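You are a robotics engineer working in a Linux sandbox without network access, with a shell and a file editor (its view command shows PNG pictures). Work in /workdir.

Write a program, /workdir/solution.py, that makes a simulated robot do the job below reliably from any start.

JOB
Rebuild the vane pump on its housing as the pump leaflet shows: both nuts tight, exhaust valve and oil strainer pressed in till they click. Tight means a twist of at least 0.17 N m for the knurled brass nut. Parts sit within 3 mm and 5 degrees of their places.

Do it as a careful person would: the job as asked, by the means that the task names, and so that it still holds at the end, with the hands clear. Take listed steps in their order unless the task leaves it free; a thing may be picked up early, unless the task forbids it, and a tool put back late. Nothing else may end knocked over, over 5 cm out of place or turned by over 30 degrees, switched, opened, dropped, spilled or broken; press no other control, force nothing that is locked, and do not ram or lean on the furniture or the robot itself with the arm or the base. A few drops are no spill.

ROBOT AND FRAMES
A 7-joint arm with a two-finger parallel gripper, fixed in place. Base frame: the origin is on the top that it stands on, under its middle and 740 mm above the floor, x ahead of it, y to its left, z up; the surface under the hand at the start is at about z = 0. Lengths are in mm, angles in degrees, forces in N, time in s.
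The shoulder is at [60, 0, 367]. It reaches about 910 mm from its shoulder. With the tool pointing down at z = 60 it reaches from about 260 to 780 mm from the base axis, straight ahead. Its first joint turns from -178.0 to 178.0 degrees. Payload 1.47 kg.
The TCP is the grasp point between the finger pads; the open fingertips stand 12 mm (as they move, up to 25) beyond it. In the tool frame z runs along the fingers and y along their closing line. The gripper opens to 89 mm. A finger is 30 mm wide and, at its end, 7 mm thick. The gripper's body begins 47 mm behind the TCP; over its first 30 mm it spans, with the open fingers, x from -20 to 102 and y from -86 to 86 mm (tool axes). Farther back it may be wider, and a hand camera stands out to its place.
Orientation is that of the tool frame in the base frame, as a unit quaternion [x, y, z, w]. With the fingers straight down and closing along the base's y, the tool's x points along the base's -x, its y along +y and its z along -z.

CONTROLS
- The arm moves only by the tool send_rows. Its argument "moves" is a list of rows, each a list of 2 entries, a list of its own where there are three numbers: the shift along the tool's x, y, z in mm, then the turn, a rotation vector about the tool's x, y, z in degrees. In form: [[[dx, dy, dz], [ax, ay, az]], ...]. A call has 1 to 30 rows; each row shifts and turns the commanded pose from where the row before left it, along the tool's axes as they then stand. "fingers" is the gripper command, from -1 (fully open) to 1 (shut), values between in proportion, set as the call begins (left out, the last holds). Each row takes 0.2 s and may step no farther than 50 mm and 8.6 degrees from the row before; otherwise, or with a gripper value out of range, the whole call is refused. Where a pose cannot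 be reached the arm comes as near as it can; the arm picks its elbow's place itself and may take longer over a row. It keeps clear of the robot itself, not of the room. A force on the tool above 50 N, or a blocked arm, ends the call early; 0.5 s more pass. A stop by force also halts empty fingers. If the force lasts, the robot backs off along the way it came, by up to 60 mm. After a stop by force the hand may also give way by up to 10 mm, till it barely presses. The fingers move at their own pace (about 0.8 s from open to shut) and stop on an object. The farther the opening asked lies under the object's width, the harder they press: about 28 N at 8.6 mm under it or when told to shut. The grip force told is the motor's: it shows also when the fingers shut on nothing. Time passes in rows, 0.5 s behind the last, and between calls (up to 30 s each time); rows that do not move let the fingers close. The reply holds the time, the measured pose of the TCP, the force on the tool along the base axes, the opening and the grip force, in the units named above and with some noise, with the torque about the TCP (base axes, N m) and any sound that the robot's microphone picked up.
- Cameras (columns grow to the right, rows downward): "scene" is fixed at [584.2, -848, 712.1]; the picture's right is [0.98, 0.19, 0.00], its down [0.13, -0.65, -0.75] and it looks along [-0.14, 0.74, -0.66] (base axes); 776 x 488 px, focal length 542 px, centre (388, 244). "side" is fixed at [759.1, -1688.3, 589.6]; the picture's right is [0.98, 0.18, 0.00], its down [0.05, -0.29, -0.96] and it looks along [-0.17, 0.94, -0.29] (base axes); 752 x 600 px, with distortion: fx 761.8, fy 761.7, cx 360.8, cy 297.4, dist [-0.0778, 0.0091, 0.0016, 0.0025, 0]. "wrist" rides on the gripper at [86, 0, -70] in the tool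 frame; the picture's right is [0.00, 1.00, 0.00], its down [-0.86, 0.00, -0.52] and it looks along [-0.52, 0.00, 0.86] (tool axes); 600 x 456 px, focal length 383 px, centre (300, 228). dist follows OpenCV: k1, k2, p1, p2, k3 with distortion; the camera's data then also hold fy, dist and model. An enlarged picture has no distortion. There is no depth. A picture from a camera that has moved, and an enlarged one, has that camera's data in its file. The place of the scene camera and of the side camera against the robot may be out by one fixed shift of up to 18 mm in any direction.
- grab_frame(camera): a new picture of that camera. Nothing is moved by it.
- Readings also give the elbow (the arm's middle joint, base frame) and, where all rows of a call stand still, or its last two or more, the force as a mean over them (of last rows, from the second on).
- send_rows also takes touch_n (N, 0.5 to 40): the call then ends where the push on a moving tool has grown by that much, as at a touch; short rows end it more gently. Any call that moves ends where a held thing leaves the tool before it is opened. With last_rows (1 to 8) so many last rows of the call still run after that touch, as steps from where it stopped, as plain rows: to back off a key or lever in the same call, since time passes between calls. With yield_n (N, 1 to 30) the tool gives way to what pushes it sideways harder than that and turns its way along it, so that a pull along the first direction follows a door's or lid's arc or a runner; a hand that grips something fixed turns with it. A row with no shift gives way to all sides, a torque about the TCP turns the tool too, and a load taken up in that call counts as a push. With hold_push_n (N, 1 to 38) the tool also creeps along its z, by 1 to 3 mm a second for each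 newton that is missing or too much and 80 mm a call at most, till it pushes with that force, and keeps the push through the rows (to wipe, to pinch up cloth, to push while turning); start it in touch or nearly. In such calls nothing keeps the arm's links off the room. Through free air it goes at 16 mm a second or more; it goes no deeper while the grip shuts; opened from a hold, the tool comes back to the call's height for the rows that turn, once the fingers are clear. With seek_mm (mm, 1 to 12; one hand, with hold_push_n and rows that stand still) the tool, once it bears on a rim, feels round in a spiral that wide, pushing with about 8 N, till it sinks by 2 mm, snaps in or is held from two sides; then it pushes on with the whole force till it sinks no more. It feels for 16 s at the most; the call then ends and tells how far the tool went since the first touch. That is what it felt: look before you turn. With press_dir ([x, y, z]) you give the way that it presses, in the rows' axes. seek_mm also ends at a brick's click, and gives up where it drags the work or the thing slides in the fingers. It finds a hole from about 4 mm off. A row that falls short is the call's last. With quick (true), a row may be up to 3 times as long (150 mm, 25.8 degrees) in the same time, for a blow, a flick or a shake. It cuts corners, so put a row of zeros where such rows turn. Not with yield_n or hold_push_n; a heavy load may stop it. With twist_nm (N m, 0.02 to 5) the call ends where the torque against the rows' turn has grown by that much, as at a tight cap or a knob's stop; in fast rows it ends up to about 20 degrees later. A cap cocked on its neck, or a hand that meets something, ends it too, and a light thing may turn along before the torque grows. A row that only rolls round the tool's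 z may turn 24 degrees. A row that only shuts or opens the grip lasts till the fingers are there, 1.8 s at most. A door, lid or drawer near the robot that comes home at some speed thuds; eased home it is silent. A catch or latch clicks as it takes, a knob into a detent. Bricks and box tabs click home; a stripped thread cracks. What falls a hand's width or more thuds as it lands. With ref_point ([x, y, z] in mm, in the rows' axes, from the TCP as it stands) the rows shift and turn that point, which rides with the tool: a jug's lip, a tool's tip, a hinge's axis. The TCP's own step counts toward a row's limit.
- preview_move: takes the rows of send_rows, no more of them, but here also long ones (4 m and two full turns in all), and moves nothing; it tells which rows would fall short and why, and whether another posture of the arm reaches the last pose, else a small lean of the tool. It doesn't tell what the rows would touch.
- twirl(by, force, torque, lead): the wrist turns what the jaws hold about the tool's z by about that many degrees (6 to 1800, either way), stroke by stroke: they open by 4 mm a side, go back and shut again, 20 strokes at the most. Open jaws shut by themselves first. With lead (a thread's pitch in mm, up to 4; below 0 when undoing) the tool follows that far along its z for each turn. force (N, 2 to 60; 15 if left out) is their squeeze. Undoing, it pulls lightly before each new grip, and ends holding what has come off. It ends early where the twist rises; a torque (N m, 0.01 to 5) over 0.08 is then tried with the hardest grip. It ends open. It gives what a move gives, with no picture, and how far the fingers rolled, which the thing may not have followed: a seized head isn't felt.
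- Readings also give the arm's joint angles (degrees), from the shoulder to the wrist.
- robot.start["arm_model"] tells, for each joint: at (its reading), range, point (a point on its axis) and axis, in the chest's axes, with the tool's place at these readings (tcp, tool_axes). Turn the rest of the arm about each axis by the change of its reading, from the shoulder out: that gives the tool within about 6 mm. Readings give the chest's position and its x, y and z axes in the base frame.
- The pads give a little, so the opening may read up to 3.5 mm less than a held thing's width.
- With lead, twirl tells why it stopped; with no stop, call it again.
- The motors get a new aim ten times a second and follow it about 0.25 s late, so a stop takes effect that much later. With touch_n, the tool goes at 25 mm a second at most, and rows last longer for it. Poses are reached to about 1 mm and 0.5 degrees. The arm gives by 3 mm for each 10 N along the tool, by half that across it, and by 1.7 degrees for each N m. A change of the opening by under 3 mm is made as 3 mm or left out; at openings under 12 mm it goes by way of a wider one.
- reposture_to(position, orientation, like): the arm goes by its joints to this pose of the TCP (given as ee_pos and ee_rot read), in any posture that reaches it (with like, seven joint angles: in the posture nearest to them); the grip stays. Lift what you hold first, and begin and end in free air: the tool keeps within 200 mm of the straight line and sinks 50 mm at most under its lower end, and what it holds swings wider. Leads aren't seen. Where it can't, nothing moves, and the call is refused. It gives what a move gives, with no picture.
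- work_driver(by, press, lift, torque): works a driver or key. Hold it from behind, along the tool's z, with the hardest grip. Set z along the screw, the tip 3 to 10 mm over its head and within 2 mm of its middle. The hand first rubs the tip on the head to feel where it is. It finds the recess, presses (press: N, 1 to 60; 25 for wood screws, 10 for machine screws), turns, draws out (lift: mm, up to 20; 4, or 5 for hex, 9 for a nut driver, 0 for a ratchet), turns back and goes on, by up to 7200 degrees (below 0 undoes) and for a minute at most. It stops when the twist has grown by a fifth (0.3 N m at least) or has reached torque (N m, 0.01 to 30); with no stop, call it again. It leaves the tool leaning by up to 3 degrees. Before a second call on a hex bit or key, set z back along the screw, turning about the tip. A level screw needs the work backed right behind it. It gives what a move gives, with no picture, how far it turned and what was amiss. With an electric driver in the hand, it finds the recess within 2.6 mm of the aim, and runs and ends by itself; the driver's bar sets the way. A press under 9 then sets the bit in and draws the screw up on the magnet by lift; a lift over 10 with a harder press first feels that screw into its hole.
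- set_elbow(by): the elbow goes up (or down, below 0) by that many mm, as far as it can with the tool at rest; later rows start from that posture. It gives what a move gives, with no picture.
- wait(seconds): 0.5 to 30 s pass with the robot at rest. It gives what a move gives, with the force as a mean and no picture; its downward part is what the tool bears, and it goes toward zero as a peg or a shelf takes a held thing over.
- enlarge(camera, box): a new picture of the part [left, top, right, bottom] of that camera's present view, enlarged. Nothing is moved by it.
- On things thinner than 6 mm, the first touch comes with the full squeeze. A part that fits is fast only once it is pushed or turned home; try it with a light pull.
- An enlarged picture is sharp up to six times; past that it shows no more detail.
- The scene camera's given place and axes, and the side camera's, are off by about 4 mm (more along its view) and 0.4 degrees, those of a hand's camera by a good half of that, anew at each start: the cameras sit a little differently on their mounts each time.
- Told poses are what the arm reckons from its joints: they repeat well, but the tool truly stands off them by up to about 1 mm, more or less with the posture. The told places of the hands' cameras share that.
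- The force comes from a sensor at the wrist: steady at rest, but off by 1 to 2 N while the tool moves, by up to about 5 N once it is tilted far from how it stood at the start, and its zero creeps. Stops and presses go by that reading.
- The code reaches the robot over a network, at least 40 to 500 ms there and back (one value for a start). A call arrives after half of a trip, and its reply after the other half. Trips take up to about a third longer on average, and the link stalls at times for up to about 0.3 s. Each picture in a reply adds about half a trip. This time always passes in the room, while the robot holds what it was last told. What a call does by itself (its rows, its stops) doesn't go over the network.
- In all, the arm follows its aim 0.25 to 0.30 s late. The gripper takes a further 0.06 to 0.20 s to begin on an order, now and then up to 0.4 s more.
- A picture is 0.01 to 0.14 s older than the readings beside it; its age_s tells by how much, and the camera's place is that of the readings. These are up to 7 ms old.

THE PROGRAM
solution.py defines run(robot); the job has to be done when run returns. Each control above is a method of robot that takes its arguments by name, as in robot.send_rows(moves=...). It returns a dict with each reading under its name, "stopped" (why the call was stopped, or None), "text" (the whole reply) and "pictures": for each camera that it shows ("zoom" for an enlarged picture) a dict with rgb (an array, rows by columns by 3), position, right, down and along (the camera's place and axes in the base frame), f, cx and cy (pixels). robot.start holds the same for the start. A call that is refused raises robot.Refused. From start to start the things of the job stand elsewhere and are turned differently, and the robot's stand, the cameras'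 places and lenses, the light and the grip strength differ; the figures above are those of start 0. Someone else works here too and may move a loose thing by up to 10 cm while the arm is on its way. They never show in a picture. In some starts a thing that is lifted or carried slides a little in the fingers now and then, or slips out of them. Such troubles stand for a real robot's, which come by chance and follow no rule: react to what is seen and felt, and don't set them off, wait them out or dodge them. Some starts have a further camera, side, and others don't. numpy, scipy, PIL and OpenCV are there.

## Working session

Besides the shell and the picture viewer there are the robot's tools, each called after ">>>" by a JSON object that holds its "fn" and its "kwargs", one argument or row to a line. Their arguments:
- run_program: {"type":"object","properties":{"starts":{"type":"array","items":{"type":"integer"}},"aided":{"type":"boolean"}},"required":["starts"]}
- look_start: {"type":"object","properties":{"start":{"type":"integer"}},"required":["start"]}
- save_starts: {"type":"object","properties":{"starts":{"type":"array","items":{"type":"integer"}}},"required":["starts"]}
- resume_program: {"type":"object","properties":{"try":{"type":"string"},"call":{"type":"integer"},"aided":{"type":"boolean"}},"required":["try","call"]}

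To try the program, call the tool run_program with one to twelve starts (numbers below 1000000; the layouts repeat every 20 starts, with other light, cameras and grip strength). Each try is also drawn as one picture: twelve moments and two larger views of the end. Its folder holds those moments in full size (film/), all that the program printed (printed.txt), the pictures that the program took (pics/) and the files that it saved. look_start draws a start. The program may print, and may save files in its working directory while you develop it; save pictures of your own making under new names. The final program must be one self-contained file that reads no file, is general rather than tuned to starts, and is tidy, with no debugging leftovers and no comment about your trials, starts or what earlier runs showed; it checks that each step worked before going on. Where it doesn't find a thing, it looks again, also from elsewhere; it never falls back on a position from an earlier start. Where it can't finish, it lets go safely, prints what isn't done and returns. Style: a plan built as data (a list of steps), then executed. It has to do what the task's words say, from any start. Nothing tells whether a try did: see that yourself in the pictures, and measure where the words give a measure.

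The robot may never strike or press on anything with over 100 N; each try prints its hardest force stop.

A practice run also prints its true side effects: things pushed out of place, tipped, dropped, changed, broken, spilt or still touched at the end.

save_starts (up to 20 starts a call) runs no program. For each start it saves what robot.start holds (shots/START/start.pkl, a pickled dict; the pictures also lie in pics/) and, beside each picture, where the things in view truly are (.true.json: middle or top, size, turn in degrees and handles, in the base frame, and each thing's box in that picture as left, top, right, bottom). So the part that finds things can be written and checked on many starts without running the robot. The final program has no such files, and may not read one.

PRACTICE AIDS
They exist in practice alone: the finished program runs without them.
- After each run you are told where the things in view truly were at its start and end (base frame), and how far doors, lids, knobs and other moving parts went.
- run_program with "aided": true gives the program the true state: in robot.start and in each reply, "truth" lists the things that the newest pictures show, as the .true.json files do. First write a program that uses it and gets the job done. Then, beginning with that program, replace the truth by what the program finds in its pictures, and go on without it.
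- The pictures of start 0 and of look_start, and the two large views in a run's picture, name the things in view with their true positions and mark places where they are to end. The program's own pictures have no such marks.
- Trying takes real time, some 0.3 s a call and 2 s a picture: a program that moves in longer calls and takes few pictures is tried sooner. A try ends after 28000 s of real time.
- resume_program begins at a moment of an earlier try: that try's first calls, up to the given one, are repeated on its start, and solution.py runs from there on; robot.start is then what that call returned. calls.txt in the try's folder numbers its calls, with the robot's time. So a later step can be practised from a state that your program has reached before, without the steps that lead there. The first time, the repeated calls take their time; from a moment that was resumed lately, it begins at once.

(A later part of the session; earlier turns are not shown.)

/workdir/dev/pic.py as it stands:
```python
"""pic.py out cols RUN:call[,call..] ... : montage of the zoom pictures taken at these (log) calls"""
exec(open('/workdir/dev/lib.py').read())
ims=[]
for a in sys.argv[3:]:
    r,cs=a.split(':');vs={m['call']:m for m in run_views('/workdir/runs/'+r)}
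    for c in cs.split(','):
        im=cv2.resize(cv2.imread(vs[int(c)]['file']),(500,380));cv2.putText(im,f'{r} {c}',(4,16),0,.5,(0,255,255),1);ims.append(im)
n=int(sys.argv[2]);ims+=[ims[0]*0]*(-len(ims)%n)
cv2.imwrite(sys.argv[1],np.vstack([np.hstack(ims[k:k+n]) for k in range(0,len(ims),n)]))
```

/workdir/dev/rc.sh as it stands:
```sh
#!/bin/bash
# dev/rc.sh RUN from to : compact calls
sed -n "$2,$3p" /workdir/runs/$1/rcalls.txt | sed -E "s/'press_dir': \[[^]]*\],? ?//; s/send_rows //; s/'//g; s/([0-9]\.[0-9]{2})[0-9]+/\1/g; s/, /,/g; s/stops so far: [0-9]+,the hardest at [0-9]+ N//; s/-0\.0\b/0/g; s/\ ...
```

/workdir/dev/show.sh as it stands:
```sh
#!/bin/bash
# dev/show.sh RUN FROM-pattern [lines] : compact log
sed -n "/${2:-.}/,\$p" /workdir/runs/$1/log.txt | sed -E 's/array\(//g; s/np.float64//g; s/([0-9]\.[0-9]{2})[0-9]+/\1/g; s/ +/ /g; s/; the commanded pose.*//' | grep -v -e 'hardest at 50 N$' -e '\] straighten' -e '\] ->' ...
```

```bash
cd /workdir; W=260 dev/show.sh 014_start39 '===== knurled' 26 | grep -v -e noway -e '] pump'; echo ...; dev/show.sh 014_start39 '===== oil' 200 | grep -v -e noway -e '] pump' | head -60
```

```text
[404 738s] ===== knurled nut
[407 741s] verify knurled nut [ 387.29 -304.72 7.5 ] 0.84 True
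[407 741s] saw knurled nut [ 387.29 -304.72 7.5 ] 0 1.84
[410 746s] grasp knurled nut 25 [ 0. 0. 19.89] pick 0.0 -45.0 place 0.0 -44.87
[411 746s] hover [ 386.96 -304.81 7.5 ] [-0.33 -0.09 0. ] 0.91
[414 752s] gripped 24.4 23.8 [ 0.12 -0.08 0.41] err [-0.12 0.64 0.39]
[418 757s] held [-0.35 -0.02 -0.18] [ 0. -0.01 -0. ] 0.89
[420 763s] lower [-0.27 0.12 0.57] [ 0. -0.1 0.4] True
[427 834s] > twirl fingers rolled: 1100.0 | strokes: 7
[427 834s] twirl 101.75 [-56.4 -9.9 7.4 169.1 5. 20.1 160.3] 37.6 [-0.02 -0.04 0.24] {'stopped': None, 'time_s': 833.9, 'wrist_force': [-0.1, -0.1, 0.3], 'mean force': [-0.02, -0.04, 0.24], 'moment': [0.01, 0.0, 0.0], 'opening': 37.6, 'grasp_force': 0.0, 'stop
[428 894s] > twirl fingers rolled: 900.0 | strokes: 6
[428 894s] twirl 98.55 [-56.3 -9. 7.3 169.1 2.7 19.1 163.3] 37.6 [0.04 0.08 0.27] {'stopped': None, 'time_s': 893.5, 'wrist_force': [0.0, 0.0, 0.2], 'mean force': [0.04, 0.08, 0.27], 'moment': [0.0, 0.01, 0.0], 'opening': 37.6, 'grasp_force': 0.0, 'stops so fa
[429 918s] > twirl fingers rolled: 134.0 | strokes: 3 | stopped: the twist at the wrist rose to the torque asked for
[429 918s] twirl 97.35 [-47.4 -8.7 -2.9 169.3 -2.3 18.7 106.8] 37.6 [-0.13 -0.03 0.41] {'stopped': 'the twist at the wrist rose to the torque asked for', 'time_s': 917.6, 'wrist_force': [-0.1, 0.1, 0.4], 'mean force': [-0.13, -0.03, 0.41], 'moment': [-0.02, 0.
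[431 919s] sight 0 [-0.02 0.06 0.05 0. 0. 0. ] 0.75 1.0
[431 919s] ===== knurled nut
[435 924s] verify knurled nut [ 171.82 -204.78 7.5 ] 0.85 True
[435 924s] saw knurled nut [ 171.82 -204.78 7.5 ] 0 1.85
[438 935s] grasp knurled nut 25 [11. 0. 19.89] pick 8.0 30.0 place 8.0 -44.87
[439 935s] hover [ 171.35 -204.96 7.5 ] [-0.47 -0.18 0. ] 0.8
[442 942s] gripped 24.4 22.9 [0.07 0.43 1.12] err [0.08 0.33 0.36]
[446 948s] held [ 0.18 -0.08 0.07] [-0. 0. -0.01] 0.89
...
[460 1112s] ===== oil strainer
[464 1118s] verify oil strainer [ 38.62 -468.23 8.99] 0.79 True
[464 1118s] saw oil strainer [ 38.62 -468.23 8.99] 1 1.79
[467 1126s] grasp oil strainer 18 [-11. 0. 16.67] pick 56.0 -167.65 place 34.0 -44.64
[468 1126s] hover [ 38.59 -467.52 9. ] [-0.03 0.71 0. ] 0.92
[471 1133s] gripped 17.6 26.3 [-1.94 -1.1 0.12] err [-0.23 -0.35 0.11]
[474 1141s] > send_rows heard: thud | stopped in row 25: the held thing left the tool
[474 1141s] TROUBLE the oil strainer has left the fingers
[476 1143s] sight 0 [-0.91 -0.73 0.05 0. 0. 0. ] 0.08 0.0
[476 1143s] sight 4.6 [ 0.48 -0.61 -0.02 0. 0. -0. ] 0.13 0.0
[479 1148s] sight 0 [-0.22 -0.52 -0.01 0. 0. 0. ] 0.05 0.6
[479 1148s] sight 4.6 [0.59 0.88 0.02 0. 0. 0. ] 0.04 0.4
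[482 1154s] sight 0 [-0.94 0.23 -0. 0. 0. -0. ] 0.04 1.0
[482 1154s] sight 4.6 [ 0.44 -1.01 0.02 0. 0. -0. ] 0.05 1.0
[509 1198s] saw oil strainer [ 91.66 -298.2 8.98] 1 0.61
[512 1202s] verify oil strainer [ 91.64 -298.21 8.98] 0.74 True
[512 1202s] saw oil strainer [ 91.64 -298.21 8.98] 1 1.74
[513 1202s] restage 1 [1]
[515 1208s] grasp oil strainer 18 [ 0. 0. 17.04] pick 0.0 -95.47 place 0.0 -95.47
[516 1208s] hover [ 91.91 -298.05 8.98] [0.28 0.16 0. ] 0.86
[519 1216s] gripped 17.6 24.6 [0.08 0.23 1.09] err [-0.1 -0.28 -0.67]
[523 1220s] held [ 0.12 -0.05 -0.01] [-0. -0.02 -0.07] 0.88
[525 1225s] lower [-0.07 -0.1 1.32] [-0.2 0.4 1.4] True
[530 1230s] saw oil strainer [ 78.2 -414.12 8.98] 1 0.81
[533 1236s] verify oil strainer [ 78.04 -414.19 9.02] 0.82 True
[533 1236s] saw oil strainer [ 78.04 -414.19 9.02] 1 1.82
[535 1243s] grasp oil strainer 18 [-8. 0. 20.43] pick 40.0 -95.71 place 50.0 -44.64
[536 1243s] hover [ 78.09 -414.01 9.02] [0.05 0.18 0. ] 0.96
[539 1250s] gripped 17.6 25.1 [ 0.05 1.83 -0.47] err [-0.36 -0.03 -0.28]
[541 1252s] > preview_move would fall short: row 20 (row 20: joint 5, 6 at its end (1 is at the shoulder); short by 0.0 mm and 6.0 degrees; another posture of the arm rea
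[544 1260s] held [-0.2 -0.09 -0.05] [ 0. 0. -0.46] 0.79
[544 1260s] slid? [-0.18 -0.02 -0.08] [-0. 0.53 -0.96] 0.78
[546 1264s] lower [ 0.27 -0.35 -1.34] [-3. -1.4 2.1] False
[547 1266s] bear [ 0. -0.1 -1.9] [-0.73 0.15 -2.32] [-3.16 -1.24 4.16] 17.6
[548 1267s] bear [-0.1 -0.4 -2.2] [-1.11 0.06 -4.82] [-3.31 0.74 11.34] 17.6
[549 1269s] bear [-0.1 -0.5 -2.4] [-1.46 0.34 -7.32] [-3.22 0.8 17.02] 17.6
[550 1270s] > send_rows heard: snap
[550 1270s] bear [-0.2 0.5 -3.9] [-1.79 0.69 -9.82] [-5.07 2.05 22.43] 17.6
[551 1271s] bear [-0.2 0.4 -4. ] [ -2.3 0.69 -12.32] [-5.16 3.32 29.02] 17.6
[552 1273s] bear [-0.2 0.4 -4. ] [ -2.82 0.88 -14.82] [-6.17 4.55 35.14] 17.6
[553 1274s] bear [-0.2 0.4 -4.1] [ -3.46 1.23 -16.77] [-4.7 5.3 40.19] 17.6
[554 1276s] bear [-0.2 0.4 -4.1] [ -3.92 1.67 -17.61] [-3.84 4.42 42.3 ] 17.6
[554 1276s] push -0.61 [-3.84 4.42 42.3 ] 17.6
[563 1291s] bear [ 0. -0.1 -0.1] [-0.04 0.05 -2.5 ] [-1.56 2.08 6.25] 0.0
[564 1292s] bear [ 0. 0. -0.3] [-0.22 0.35 -5. ] [-2.38 3.78 13.38] 0.0
[565 1294s] bear [ 0. -0.1 -0.4] [-0.51 0.8 -7.5 ] [-3.75 5.67 18.95] 0.0
[566 1295s] bear [ 0. 0. -0.5] [ -0.96 1.53 -10. ] [-4.46 7.06 25.6 ] 0.0
[567 1297s] bear [ 0. 0. -0.5] [ -1.49 2.38 -12.5 ] [-4.73 7.79 30.42] 0.0
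[568 1298s] bear [ 0. 0.1 -0.5] [ -2.06 3.31 -15. ] [-6.33 6.89 34.46] 0.0
[569 1299s] bear [ 0.1 0.2 -0.4] [ -2.82 4.09 -17.1 ] [-6.56 7.36 38.79] 0.0
[570 1301s] bear [ 0. 0.2 -0.4] [ -3.66 4.87 -18.24] [-4.53 8.54 40.81] 0.0
[571 1302s] bear [ 0. 0.3 -0.4] [ -4.2 5.8 -18.95] [-5.38 6.8 42.1 ] 0.0
[571 1302s] press 114.43 [-5.38 6.8 42.1 ]
[571 1302s] TROUBLE the oil strainer does not click
[575 1306s] sight 0 [-0.41 -0.28 0.04 0. 0. -0. ] 0.67 0.32
[581 1314s] bear [ 0.1 0. -0.1] [-0.04 0.06 -2.5 ] [-1.46 2.16 6.23] 0.0
[582 1316s] bear [ 0. 0. -0.3] [-0.26 0.32 -5. ] [-2.18 3.83 13.26] 0.0
[583 1317s] bear [ 0.1 0. -0.4] [-0.52 0.78 -7.5 ] [-3.67 5.75 18.94] 0.0
[584 1318s] bear [ 0.1 0. -0.5] [ -1.01 1.47 -10. ] [-4.33 7.07 25.44] 0.0
[585 1320s] bear [ 0. 0.1 -0.5] [ -1.58 2.32 -12.5 ] [-4.64 7.82 30.36] 0.0
```

```bash
cd /workdir; for r in 21 25 29 39; do echo "== $r"; n=$(grep -n 'passed its' runs/014_start$r/rcalls.txt | head -1 | cut -d: -f1); W=250 dev/rc.sh 014_start$r $((n-2)) $((n+1)); done; for r in 25 37; do echo "== $r"; dev/show.sh 014_start$r '===== oil' 300 | grep -v -e noway -e '] pump' -e bear -e saw | head -32; done
```

```text
== 21
305 {rows: 4,sum: [0.1,0,18.2,0.1,0,0]} [385.9,-52.3,143.1] [0.1,0.4,-0.2] [-0.05,0.02,-0.02] 16.8 22.6 [2.9,-3.9,-12.3,157.6,-2.5,26.2,8.1] 
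306 {touch_n: 3.5,rows: 22,sum: [0.4,-0.1,27.4,0.1,0,0]} [386.8,-52.1,133.6] [-0.1,-0.2,0.3] [0.03,0.01,-0.02] 16.8 22.9 [3.2,-1.6,-12.4,157.4,-0.4,24.3,6.2] stopped in row 13: TOUCH
307 {hold_push_n: 6,seek_mm: 2.5,rows: 3,sum: [0,0,0,0,0,0]} [385.2,-52.4,115.5] [-0.4,0.4,1.3] [-0.04,0,-0.03] 16.8 22.9 [3.3,2.3,-12.1,157.8,1.9,20.1,4.5] the tool went since the first touch: [-1.6,-0.3,-18.1] | stopped in row 3: the force on the t
308 {fingers: 0.37,rows: 3,sum: [0,0,0,0,0,0]} [385.3,-52.4,115.4] [0,0,-0.2] [-0.01,0.01,-0.03] 28.1 0.1 [3.3,2.3,-12.1,157.8,1.9,20.1,4.5] 
== 25
292 {rows: 4,sum: [0.1,-0.2,18.3,0,0,0]} [386.4,-52.4,143.7] [0.1,0.4,0.2] [-0.07,0.03,-0.01] 16.7 23.7 [0.3,-3.9,-9.7,157.6,-2,26,7.4] 
293 {touch_n: 3.5,rows: 22,sum: [-0.1,-0.1,27.8,0,-0.1,0]} [386.5,-51.9,133.4] [-0.1,0.2,0.2] [-0.04,0.02,-0.03] 16.7 23.7 [0.5,-1.8,-9.6,157.8,-1.2,23.7,6.9] stopped in row 13: TOUCH
294 {hold_push_n: 6,seek_mm: 2.5,rows: 3,sum: [0,0,0,0,0,0]} [385.3,-51.8,115.3] [0.4,0.5,1] [-0.08,0.04,-0.02] 16.7 23.5 [0.6,2.2,-9.4,158.1,0.5,19.5,5.7] the tool went since the first touch: [-1.2,0.1,-18.3] | stopped in row 3: the force on the too
295 {fingers: 0.37,rows: 3,sum: [0,0,0,0,0,0]} [385.3,-51.8,115.2] [0.2,0.4,0.4] [-0.07,0.03,-0.02] 27.9 0.1 [0.6,2.2,-9.4,158.1,0.5,19.5,5.7] 
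== 29
388 {rows: 4,sum: [0.5,0,18.1,0,-0.1,0]} [385.3,-51.9,143.1] [-0.6,0.4,0.4] [-0.04,-0.11,0] 16.7 22.8 [-12.6,-4,3.6,157.9,0.2,25.9,5.7] 
389 {touch_n: 3.5,rows: 22,sum: [0.7,0.2,27.2,0,0,0]} [386.4,-52.7,133.7] [-0.8,0.5,0.6] [-0.01,-0.12,0] 16.7 23.1 [-12.6,-1.8,3.6,157.8,-0.1,23.7,5.9] stopped in row 13: TOUCH
390 {hold_push_n: 6,seek_mm: 2.5,rows: 3,sum: [0,0,0,0,0,0]} [385.4,-52.3,115.2] [-1.2,-0.2,2.4] [-0.06,-0.13,-0.01] 16.7 23.2 [-12.6,2.2,3.5,158.1,-0.8,19.5,6.5] the tool went since the first touch: [-1,0.6,-18.6] | stopped in row 3: the force on th
391 {fingers: 0.37,rows: 3,sum: [0,0,0,0,0,0]} [385.5,-52.3,115.1] [-0.8,0.2,0.5] [0.01,-0.13,0] 27.9 0 [-12.6,2.2,3.5,158.1,-0.9,19.4,6.5] 
== 39
383 {rows: 4,sum: [-0.4,0,18.7,0,0,-0.1]} [236.8,-210.4,144.9] [-0.1,0.2,0.4] [-0.03,-0.01,0] 17.2 24.5 [-52.1,-14.6,2.5,168.1,1.8,26.6,-6.4] 
384 {touch_n: 3.5,rows: 22,sum: [-0.1,0,28.8,0,0,0]} [237.1,-210.8,133.9] [-0.2,0.4,0.3] [-0.05,-0.01,0.01] 17.2 24.1 [-52.1,-11.5,2.4,168.2,1.7,23.5,-6.3] stopped in row 12: TOUCH
385 {hold_push_n: 6,seek_mm: 2.5,rows: 3,sum: [0,0,0,0,0,0]} [236,-209.4,115.1] [0.8,0.1,2.5] [-0.07,0,0] 16.7 22.6 [-52.4,-6.8,2.7,169.3,-0.9,16.8,-2.6] the tool went since the first touch: [-1.1,1.3,-0.2] | stopped in row 3: the force on the tool p
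386 {fingers: 0.37,rows: 3,sum: [0,0,0,0,0,0]} [236,-209.4,115] [-0.1,0.4,0.2] [-0.06,0,0] 27.9 0 [-52.4,-6.8,2.7,169.3,-0.9,16.8,-2.7] 
== 25
[368 1068s] ===== oil strainer
[372 1074s] verify oil strainer [ 759.5 -346.76 8.98] 0.78 True
[376 1086s] grasp oil strainer 18 [-11. 0. 16.69] pick 56.0 -71.53 place 34.0 0.22
[377 1086s] hover [ 758.88 -346.6 8.99] [-0.62 0.17 0. ] 0.95
[380 1094s] gripped 17.7 26.4 [ 0.26 -0.38 1.18] err [-0.07 0.14 -0.15]
[384 1102s] held [-0.4 -0. -0.09] [-0. -0. 0.] 0.84
[384 1102s] slid? [-0.26 -0. -0.26] [-0. -0.24 -0.01] 0.83
[386 1108s] lower [ 0.04 -0.29 1.54] [-0.5 1.7 1.3] True
[387 1126s] > send_rows the tool went since the first touch: [0.5, 0.5, -5.6]
[387 1126s] remedy 0.83 [-1.69 2.02 6.45]
[392 1134s] > send_rows heard: snap
[392 1134s] push -3.93 [-3.28 0.97 23.25] 17.3
[411 1168s] press 114.52 [-7.25 1.25 42.33]
[411 1168s] TROUBLE the oil strainer does not click
[415 1172s] sight 0 [-0.4 -0.23 0.03 0. 0. -0. ] 0.84 0.35
[432 1200s] press 114.37 [-7.82 1.47 42.36]
[432 1200s] TROUBLE the oil strainer does not click
[436 1205s] sight 0 [-0.42 -0.23 0.03 0. 0. -0. ] 0.79 0.32
[452 1231s] press 114.51 [-7.98 1.41 42.36]
[452 1231s] TROUBLE the oil strainer does not click
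[456 1236s] sight 0 [-0.43 -0.19 0.03 0. 0. 0. ] 0.76 0.35
[471 1260s] press 114.5 [-10.37 1.38 42.13]
[471 1260s] TROUBLE the oil strainer does not click
[475 1265s] sight 0 [-0.46 -0.22 0.03 0. 0. -0. ] 0.77 0.33
[492 1293s] press 114.51 [-7.79 0.09 42.32]
[492 1293s] TROUBLE the oil strainer does not click
[496 1297s] sight 0 [-0.41 -0.23 0.03 0. 0. 0. ] 0.81 0.25
[496 1297s] sight 4.6 [ 0.18 0.14 -0.01 0. 0. -0. ] 0.52 0.17
[499 1303s] sight 0 [0. 0.28 0.02 0. 0. 0. ] 0.87 0.29
[499 1303s] sight 4.6 [-0.09 -0.58 -0.02 0. 0. 0. ] 0.6 0.22
[502 1310s] sight 0 [-0.04 -0.39 0.03 0. 0. -0. ] 0.86 0.24
[502 1310s] sight 4.6 [ 0.04 0.4 -0.02 0. 0. 0. ] 0.53 0.2
== 37
[551 1603s] ===== oil strainer
[555 1610s] verify oil strainer [ 67.81 -707.03 8.99] 0.77 True
[558 1619s] grasp oil strainer 18 [-11. 0. 17.54] pick 48.0 -156.11 place 42.0 -44.81
[559 1619s] hover [ 67.88 -706.9 8.99] [0.07 0.13 0. ] 0.96
[562 1627s] gripped 17.7 26.1 [-1.33 -0.21 -0.07] err [-0.2 -0.13 0.54]
[566 1637s] held [-0.08 0.04 -0.05] [-0. 0. 0.18] 0.74
[566 1637s] slid? [-0.09 0.01 -0.04] [-0. 0.53 0.34] 0.79
[568 1644s] lower [-0.16 -0.21 -2.01] [-2.1 0.9 -0.2] False
[576 1658s] push -2.18 [-0.88 2.54 29.62] 17.3
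[591 1687s] > send_rows heard: snap
[597 1698s] press 114.56 [-4.01 6.61 42.14]
[597 1698s] TROUBLE the oil strainer does not click
[601 1703s] sight 0 [-0.27 -0.21 0.04 0. 0. -0. ] 0.65 0.39
[618 1733s] press 114.64 [-3.84 7.06 41.55]
[618 1733s] TROUBLE the oil strainer does not click
[622 1738s] sight 0 [-0.31 -0.16 0.02 0. 0. -0. ] 0.63 0.36
[640 1769s] press 114.68 [-3.71 6.77 41.61]
[640 1769s] TROUBLE the oil strainer does not click
[644 1774s] sight 0 [-0.31 -0.18 0.02 0. 0. -0. ] 0.64 0.37
[662 1806s] press 114.57 [-3.71 6.84 41.54]
[662 1806s] TROUBLE the oil strainer does not click
[666 1811s] sight 0 [-0.29 -0.18 0.03 0. 0. -0. ] 0.63 0.37
[685 1845s] press 114.56 [-3.02 5.47 41.92]
[685 1845s] TROUBLE the oil strainer does not click
[689 1850s] sight 0 [-0.27 -0.2 0.03 0. 0. -0. ] 0.63 0.33
[706 1880s] press 114.71 [-3.58 6.81 41.58]
[706 1880s] TROUBLE the oil strainer does not click
[710 1885s] sight 0 [-0.27 -0.23 0.03 0. 0. -0. ] 0.64 0.37
[729 1918s] press 114.63 [-2.58 6.6 42.53]
[729 1918s] TROUBLE the oil strainer does not click
[733 1923s] sight 0 [-0.29 -0.17 0.04 0. 0. -0. ] 0.64 0.37
[750 1953s] press 114.35 [-3.54 8.03 41.79]
```

```bash
cd /workdir && for r in 21 29 34; do echo "== $r"; grep -e 'oil strainer' runs/014_start$r/log.txt | cut -c1-120 | head -12; done; echo; dev/show.sh 014_start36 'housing' 300 | grep -v 'saw' | head -14; echo;  dev/show.sh 014_start24 '===== washer' 300 | grep -v -e '] pump' | sed -n 9,34p
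```

```text
== 21
[32 50s]   saw oil strainer [ 778.63 -334.63    8.98] 1 0.72
[377 974s] ===== oil strainer
[381 980s]   verify oil strainer [ 779.77 -333.54    8.99] 0.79 True
[381 980s]   saw oil strainer [ 779.77 -333.54    8.99] 1 1.79
[385 990s] grasp oil strainer 18 [-8.    0.   19.99] pick 32.0 -54.17 place 32.0 -34.17
[401 1015s]   saw oil strainer [ 463.53 -340.55    8.98] 1 0.83
[404 1020s]   verify oil strainer [ 463.72 -340.59    9.04] 0.87 True
[404 1020s]   saw oil strainer [ 463.72 -340.59    9.04] 1 1.87
[406 1028s] grasp oil strainer 18 [ 8.    0.   19.92] pick 32.0 -34.12 place 58.0 -104.98
[446 1096s] TROUBLE the oil strainer does not click
<run_path>.Missing: no oil strainer is to be seen
== 29
[29 48s]   saw oil strainer [ 451.94 -337.37    8.98] 1 0.68
[460 1237s] ===== oil strainer
[464 1242s]   verify oil strainer [ 453.13 -336.43    8.98] 0.74 True
[464 1242s]   saw oil strainer [ 453.13 -336.43    8.98] 1 1.74
[467 1250s] grasp oil strainer 18 [-11.     0.    16.69] pick 56.0 -65.2 place 34.0 -0.03
[502 1313s] TROUBLE the oil strainer does not click
[523 1344s] TROUBLE the oil strainer does not click
<run_path>.Missing: no oil strainer is to be seen
== 34
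[41 83s]   saw oil strainer [ 420.77 -340.97    8.98] 1 0.74
[371 1110s] ===== oil strainer
[375 1116s]   verify oil strainer [ 420.37 -340.35    8.99] 0.78 True
[375 1116s]   saw oil strainer [ 420.37 -340.35    8.99] 1 1.78
[378 1123s] grasp oil strainer 18 [-11.     0.    16.68] pick 56.0 -75.6 place 34.0 0.05
[389 1146s]   saw oil strainer [ 417.29 -325.64    8.98] 1 0.79
[392 1150s]   verify oil strainer [ 417.21 -325.57    8.98] 0.85 True
[392 1150s]   saw oil strainer [ 417.21 -325.57    8.98] 1 1.85
[395 1162s] grasp oil strainer 18 [-8.    0.   20.48] pick 40.0 -82.4 place 50.0 -14.95
[406 1181s]   saw oil strainer [ 414.21 -317.4     8.98] 1 0.72
[409 1186s]   verify oil strainer [ 414.49 -317.19    8.99] 0.8 True
[409 1186s]   saw oil strainer [ 414.49 -317.19    8.99] 1 1.8

[18 26s] housing [-0.22 1.64 -2.98 -0.04 -0.12 0.21] [432.06 -78.48 0. ] [ 0. 0. -45.] [0.93 0.85 0.87 0.93 0.96]
[18 26s] shaft 0
[21 30s] fixture [-2.13 -1.89 0. 0. 0. 0.05] 1.0
[21 30s] noway [417.1 61.91 323.31] ([ 5.79, -6.89, 0. ]), -140.0) [ 8.26 -26.54 -0.89 144.93 5.5 54.09 144.45] [-25.7 2.5 -8.8 116.9 6.8 53.4 142. ]
[24 34s] fixture [-5.65 -2.15 0. 0. 0. -0.78] 1.0
[27 37s] noway [290.1 -66.01 340.97] ([ 8.86, 1.56, -0. ]), -80.00) [-22.1 -44.4 -0.93 150.69 7.05 78.68 55.58] [-21.8 -24. -10.2 138.7 5.2 62.4 106.7]
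[27 37s] noway [327.89 -52.26 340.97] ([ 7.79, 4.5 , -0. ]), -59.99) [-15.38 -34.82 -0.7 144.57 6.01 76.83 42.28] [-21.8 -24. -10.2 138.7 5.2 62.4 106.7]
[27 37s] noway [358.69 -26.42 340.97] ([ 5.79, 6.89, -0. ]), -40.00) [ -8.06 -27.71 -0.45 139.5 4.63 75.94 30.08] [-21.8 -24. -10.2 138.7 5.2 62.4 106.7]
[27 37s] noway [378.79 8.4 340.97] ([ 3.08, 8.46, -0. ]), -19.99) [ -0.33 -22.93 -0.24 135.7 2.99 75.74 18.48] [-21.8 -24. -10.2 138.7 5.2 62.4 106.7]
[33 54s] noway [363.89 -79.74 340.97] ([-7.79, 4.5 , 0. ]), 60.00) [ -9.96 -28.85 0.99 141.36 -8.39 70.92 -66.12] [ -8.4 37.8 -12.1 62.2 -1.6 82.5 -77.7]
[33 54s] noway [326.1 -65.99 340.97] ([-8.86, 1.56, 0. ]), 80.0) [ -8.27 -40.62 1.33 149.55 -8.56 71.69 -84.53] [ -8.4 37.8 -12.1 62.2 -1.6 82.5 -77.7]
[54 109s] ===== shaft seal
[59 126s] grasp shaft seal 24.9 [ 0. 0. 22.29] pick 0.0 -30.0 place 0.0 -15.0
[60 126s] hover [ 510.11 -233.07 22.85] [0.07 0.91 0. ] 0.99

[316 650s] grasp washer 18 [ 0. 0. 22.4] pick 0.0 -45.0 place 0.0 -30.14
[317 650s] hover [ 525.78 -357.3 20.8 ] [1.36 0.01 0. ] 1.0
[320 656s] gripped 17.7 25.0 [ 0.14 -0.06 0.46] err [0.34 0.54 0.8 ]
[321 657s] > send_rows stopped in row 3: the held thing left the tool
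[321 657s] TROUBLE the arm stopped short (stopped in row 3: the held thing left the tool
[326 665s] saw washer [ 527.56 -355.09 20.8 ] 0 0.83
[327 665s] restage 0 []
[327 665s] TROUBLE the hand cannot get at the washer
[330 676s] saw washer [ 527.73 -355.19 20.8 ] 0 0.85
[331 676s] restage 0 []
[331 676s] TROUBLE the hand cannot get at the washer
[334 688s] saw washer [ 523.81 -358.23 12.8 ] 0 0.92
[335 688s] restage 0 []
[335 688s] TROUBLE the hand cannot get at the washer
[338 699s] saw washer [ 523.57 -358.3 12.8 ] 0 0.91
[339 699s] restage 0 []
[339 699s] TROUBLE the hand cannot get at the washer
[342 710s] saw washer [ 523.53 -358.31 12.8 ] 0 0.88
[343 710s] restage 0 []
[343 710s] TROUBLE the hand cannot get at the washer
[346 721s] saw washer [ 523.53 -358.25 12.8 ] 0 0.86
[347 721s] restage 0 []
[347 721s] TROUBLE the hand cannot get at the washer
[350 732s] saw washer [ 523.52 -358.38 12.8 ] 0 0.82
[351 732s] restage 0 []
[351 732s] TROUBLE the hand cannot get at the washer
```

```bash
cd /workdir && dev/show.sh 014_start36 '60 126s' 22 | grep -v noway; dev/rc.sh 014_start36 62 66; echo; dev/rc.sh 014_start24 319 323; echo; dev/show.sh 014_start34 '===== oil' 300 | grep -v -e noway -e '] pump' -e bear -e saw -e verify | head -24; grep -h TROUBLE runs/014_*/log.txt | sed 's/^[^]]*]//' | sort | uniq -c; python3 dev/pic.py v/m.png 3 014_start24:317,326,334 014_start36:60,$(grep -m1 -A9 'TROUBLE' runs/014_start36/log.txt | grep -m2 'saw shaft' | sed -E 's/^.([0-9]+).*/\1/' | paste -sd,)
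```

```text
[60 126s] hover [ 510.11 -233.07 22.85] [0.07 0.91 0. ] 0.99
[63 132s] gripped 24.1 23.0 [0.05 0. 0.21] err [ 0.19 -0.58 -0.16]
[66 136s] > send_rows heard: thud | stopped in row 5: the held thing left the tool
[66 136s] TROUBLE the shaft seal has left the fingers
[68 138s] pump [ 0.39 0.33 -0.02] -0.06 0.94
[68 138s] sight 0 [0. 0. 0. 0. 0. 0.] 0.0 0.0
[68 138s] pump [ 0.39 0.33 -0.02] -0.06 0.94
[68 138s] sight 5.2 [0. 0. 0. 0. 0. 0.] 0.0 0.0
[71 142s] pump [0.04 0.2 0.05] 0.02 0.94
[71 142s] sight 0 [-0.08 -0.67 -0.01 0. 0. 0. ] 0.37 0.0
[71 142s] pump [0.04 0.2 0.05] 0.02 0.94
[71 142s] sight 5.2 [-0.02 -0.44 -0.02 0. 0. 0. ] 0.38 0.0
[74 148s] pump [ 0.34 -0.05 0.31] -0.01 0.85
[74 148s] sight 0 [ 0.16 0.66 -0.01 0. 0. -0. ] 0.41 0.0
[74 148s] pump [ 0.34 -0.04 0.31] -0.01 0.86
[74 148s] sight 5.2 [ 0.46 0.36 -0. 0. 0. 0. ] 0.45 0.0
[77 152s] saw brown vane [ 539.51 -181.35 24.65] 0 0.96
[77 152s] saw shaft seal [ 505.62 -236.27 14.85] 0 0.95
[77 152s] saw brown vane [ 568.66 -209.13 24.65] 0 0.95
[78 152s] restage 0 []
[78 152s] TROUBLE the hand cannot get at the shaft seal
[81 165s] saw shaft seal [ 505.35 -235.92 14.85] 0 0.92
62 {touch_n: 4,rows: 6,sum: [-0.2,-0.2,8.4,0,0.1,0]} [509.4,-232.8,46.4] [0.1,0,0.4] [0,0.02,0.02] 35.3 0 [-26.8,36.4,-0.5,118.6,1.1,25.1,1.8] 
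63 {fingers: 0.66,rows: 4,sum: [0,0,0,0,0,0]} [509.4,-233.1,46.4] [0.1,0,0.2] [0,0.01,0] 24.1 23 [-26.6,36.4,-0.7,118.7,1,24.9,2] 
64 {rows: 8,sum: [0,0,-45,0,0,0]} [509.2,-232.5,91.6] [0.2,-0.1,0] [0.01,0.03,0] 24.1 22.7 [-26.4,29.7,-1,120.1,0.9,30.3,2.1] 
65 preview_move {rows: 14,sum: [-134.2,-110.7,31.9,0,0,-15]} every row is in reach
66 {rows: 12,sum: [-134.2,-110.7,-67.9,0,0,-15]} [493.7,-185.8,160] [0.2,0,0.3] [0.02,0.03,0.01] 15.1 0 [-23.3,15.4,0.2,128,-0.1,36.3,3] heard: thud | stopped in row 5: the held thing left the tool; the commanded pose is now the m

319 {touch_n: 4,rows: 6,sum: [0,-0.4,8.1,0,0,0]} [525.3,-356.9,43.8] [0.2,-0.1,0] [0,0.03,0] 27.6 0.1 [-44,47.6,7.2,97.8,-9.3,35.1,13.4] 
320 {fingers: 0.82,rows: 7,sum: [0,0,0,0,0,0]} [525.3,-356.9,44] [0.3,-0.1,0.7] [-0.01,0.03,0] 17.7 25 [-44,47.5,7.2,97.8,-9.3,35.1,13.4] 
321 {rows: 8,sum: [0,0,-45,0,0,0]} [525.2,-357.5,55.5] [-0.1,-0.2,0.1] [0.01,-0.02,-0.01] 7.3 0.1 [-44.2,46,7.3,98.3,-9,36,13.2] stopped in row 3: the held thing left the tool; the commanded pose is now the measured one
322 {fingers: 0.37,rows: 7,sum: [0,0,0,0,0,0]} [525,-357.9,55.6] [0,0.2,-0.1] [-0.05,0,-0.01] 28.3 0 [-44.2,46.1,7.3,98.2,-9,36.2,13.1] 
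323 {rows: 4,sum: [0.1,0,-23.8,0,0,0]} [525.3,-357,78.8] [0.1,0,-0.2] [-0.03,0.01,-0.01] 28.3 0.1 [-44.3,43,7.7,99,-8.4,38.5,12.9] 

[371 1110s] ===== oil strainer
[378 1123s] grasp oil strainer 18 [-11. 0. 16.68] pick 56.0 -75.6 place 34.0 0.05
[379 1123s] hover [ 420.73 -340.83 9. ] [ 0.36 -0.48 0.01] 0.97
[382 1130s] gripped 17.6 26.8 [-1.02 -0.61 -1.02] err [ 0.37 0.37 -0.21]
[383 1132s] > send_rows stopped in row 7: the held thing left the tool
[383 1132s] TROUBLE the arm stopped short (stopped in row 7: the held thing left the tool
[395 1162s] grasp oil strainer 18 [-8. 0. 20.48] pick 40.0 -82.4 place 50.0 -14.95
[396 1162s] hover [ 416.98 -325.77 8.98] [-0.23 -0.2 0. ] 0.97
[399 1169s] gripped 17.6 24.3 [-0.96 -0.08 -0.74] err [ 0.6 -0.44 0.31]
[400 1172s] > send_rows stopped in row 7: the held thing left the tool
[400 1172s] TROUBLE the arm stopped short (stopped in row 7: the held thing left the tool
[412 1196s] grasp oil strainer 18 [-8. 0. 20.48] pick 40.0 -82.66 place 50.0 -14.95
[413 1196s] hover [ 414.93 -317.4 8.99] [ 0.44 -0.21 0. ] 0.97
[416 1204s] gripped 17.6 23.8 [-0.79 -0.48 -0.64] err [ 0.17 -0.12 -0.36]
[421 1215s] held [-0.19 0.11 -0. ] [-0. 0. 0.41] 0.7
[421 1215s] slid? [-0.53 0.05 -0.32] [-0. -4.18 0.59] 0.72
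[423 1220s] lower [ 0.27 -0.19 -1.92] [-1. 0.3 -0.7] False
[431 1234s] > send_rows heard: snap
[434 1238s] push -0.4 [-0.18 0. 42.74] 17.6
[452 1270s] press 114.41 [-8.53 1.92 42.33]
[452 1270s] TROUBLE the oil strainer does not click
[456 1275s] sight 0 [-0.33 -0.16 0.03 0. 0. -0. ] 0.74 0.38
[473 1303s] press 114.44 [-9.01 1.99 42.08]
[473 1303s] TROUBLE the oil strainer does not click
      1  TROUBLE the arm stopped short (stopped in row 3: the held thing left the tool; the commanded pose is now the measured one)
      1  TROUBLE the arm stopped short (stopped in row 5: the held thing left the tool; the commanded pose is now the measured one)
      2  TROUBLE the arm stopped short (stopped in row 7: the held thing left the tool; the commanded pose is now the measured one)
      1  TROUBLE the arm stopped short (stopped in row 8: the held thing left the tool; the commanded pose is now the measured one)
      1  TROUBLE the brown vane has left the fingers
      1  TROUBLE the end cover lies otherwise than it seemed
      1  TROUBLE the hand cannot get at the green vane
      1  TROUBLE the hand cannot get at the knurled nut
      7  TROUBLE the hand cannot get at the shaft seal
      7  TROUBLE the hand cannot get at the washer
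      1  TROUBLE the knurled nut is not where it was seen
     25  TROUBLE the oil strainer does not click
      1  TROUBLE the oil strainer has left the fingers
      1  TROUBLE the shaft seal has left the fingers
      1  TROUBLE the tall ring has left the fingers
      2  TROUBLE there is no clear way for the armTraceback (most recent call last):
  File "/workdir/dev/pic.py", line 7, in <module>
    im=cv2.resize(cv2.imread(vs[int(c)]['file']),(500,380));cv2.putText(im,f'{r} {c}',(4,16),0,.5,(0,255,255),1);ims.append(im)
                                ~~~^^^
ValueError: invalid literal for int() with base 10: ''
```

View /workdir/v/m.png

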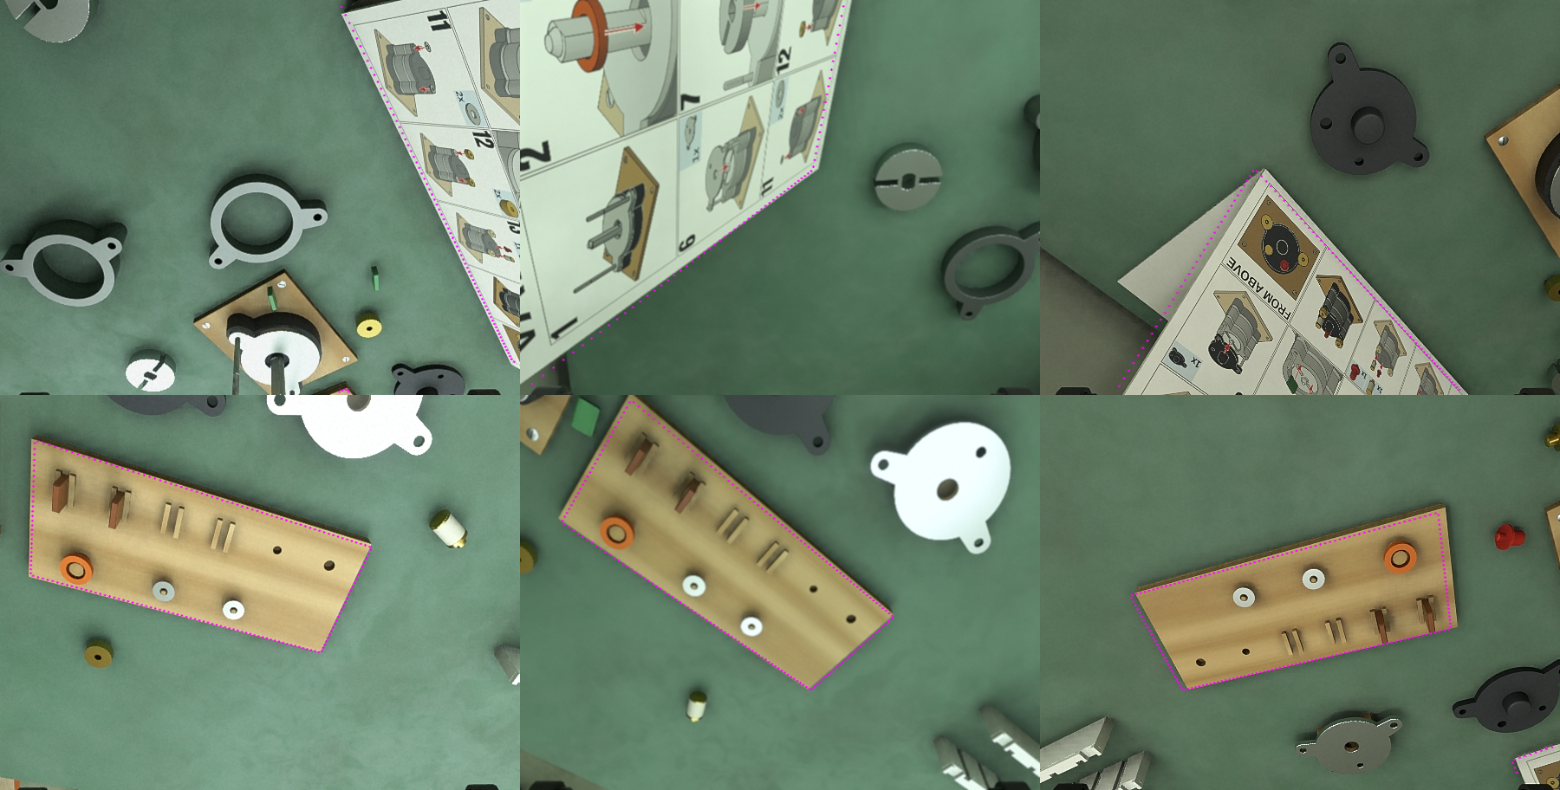

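```bash
cd /workdir
python3 dev/pic.py v/m.png 3 014_start24:317,326,334 014_start36:60,77,81; grep -B3 -e 'left the tool' runs/014_*/log.txt | grep -e gripped -e grasp -e '> send' | sed 's/runs.014_start//; s/.log.txt//; s/; the comm.*//; s/  */ /g' | cut -c1-130
```

```text
24-[316 650s] grasp washer 18 [ 0. 0. 22.4] pick 0.0 -45.0 place 0.0 -30.14
24-[320 656s] gripped 17.7 25.0 [ 0.14 -0.06 0.46] err [0.34 0.54 0.8 ]
24:[321 657s] > send_rows stopped in row 3: the held thing left the tool
29-[150 329s] grasp brown vane 5 [ 8. 0. 22.03] pick 8.0 44.74 place 8.0 -45.04
29-[154 337s] gripped 5.3 26.6 [-0.5 -0.18 0.59] err [ 0.53 -0.08 -0.15]
29:[157 342s] > send_rows heard: thud | stopped in row 10: the held thing left the tool
34-[378 1123s] grasp oil strainer 18 [-11. 0. 16.68] pick 56.0 -75.6 place 34.0 0.05
34-[382 1130s] gripped 17.6 26.8 [-1.02 -0.61 -1.02] err [ 0.37 0.37 -0.21]
34:[383 1132s] > send_rows stopped in row 7: the held thing left the tool
34-[395 1162s] grasp oil strainer 18 [-8. 0. 20.48] pick 40.0 -82.4 place 50.0 -14.95
34-[399 1169s] gripped 17.6 24.3 [-0.96 -0.08 -0.74] err [ 0.6 -0.44 0.31]
34:[400 1172s] > send_rows stopped in row 7: the held thing left the tool
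36-[59 126s] grasp shaft seal 24.9 [ 0. 0. 22.29] pick 0.0 -30.0 place 0.0 -15.0
36-[63 132s] gripped 24.1 23.0 [0.05 0. 0.21] err [ 0.19 -0.58 -0.16]
36:[66 136s] > send_rows heard: thud | stopped in row 5: the held thing left the tool
39:[135 254s] > send_rows stopped in row 18: the held thing left the tool
39-[146 270s] grasp brown vane 5 [ 8. 0. 22.06] pick 8.0 -1.8 place 8.0 -89.52
39-[150 277s] gripped 4.8 26.5 [-0.53 -0.27 0.14] err [ 0.39 -0.12 0.31]
39:[151 279s] > send_rows stopped in row 8: the held thing left the tool
39-[202 364s] grasp brown vane 5 [11. 0. 21.64] pick 8.0 -2.07 place 8.0 90.48
39-[206 370s] gripped 5.3 25.9 [-0.21 -0.35 0.03] err [-0.25 -0.23 0.3 ]
39:[207 372s] > send_rows stopped in row 5: the held thing left the tool
39-[467 1126s] grasp oil strainer 18 [-11. 0. 16.67] pick 56.0 -167.65 place 34.0 -44.64
39-[471 1133s] gripped 17.6 26.3 [-1.94 -1.1 0.12] err [-0.23 -0.35 0.11]
39:[474 1141s] > send_rows heard: thud | stopped in row 25: the held thing left the tool
```

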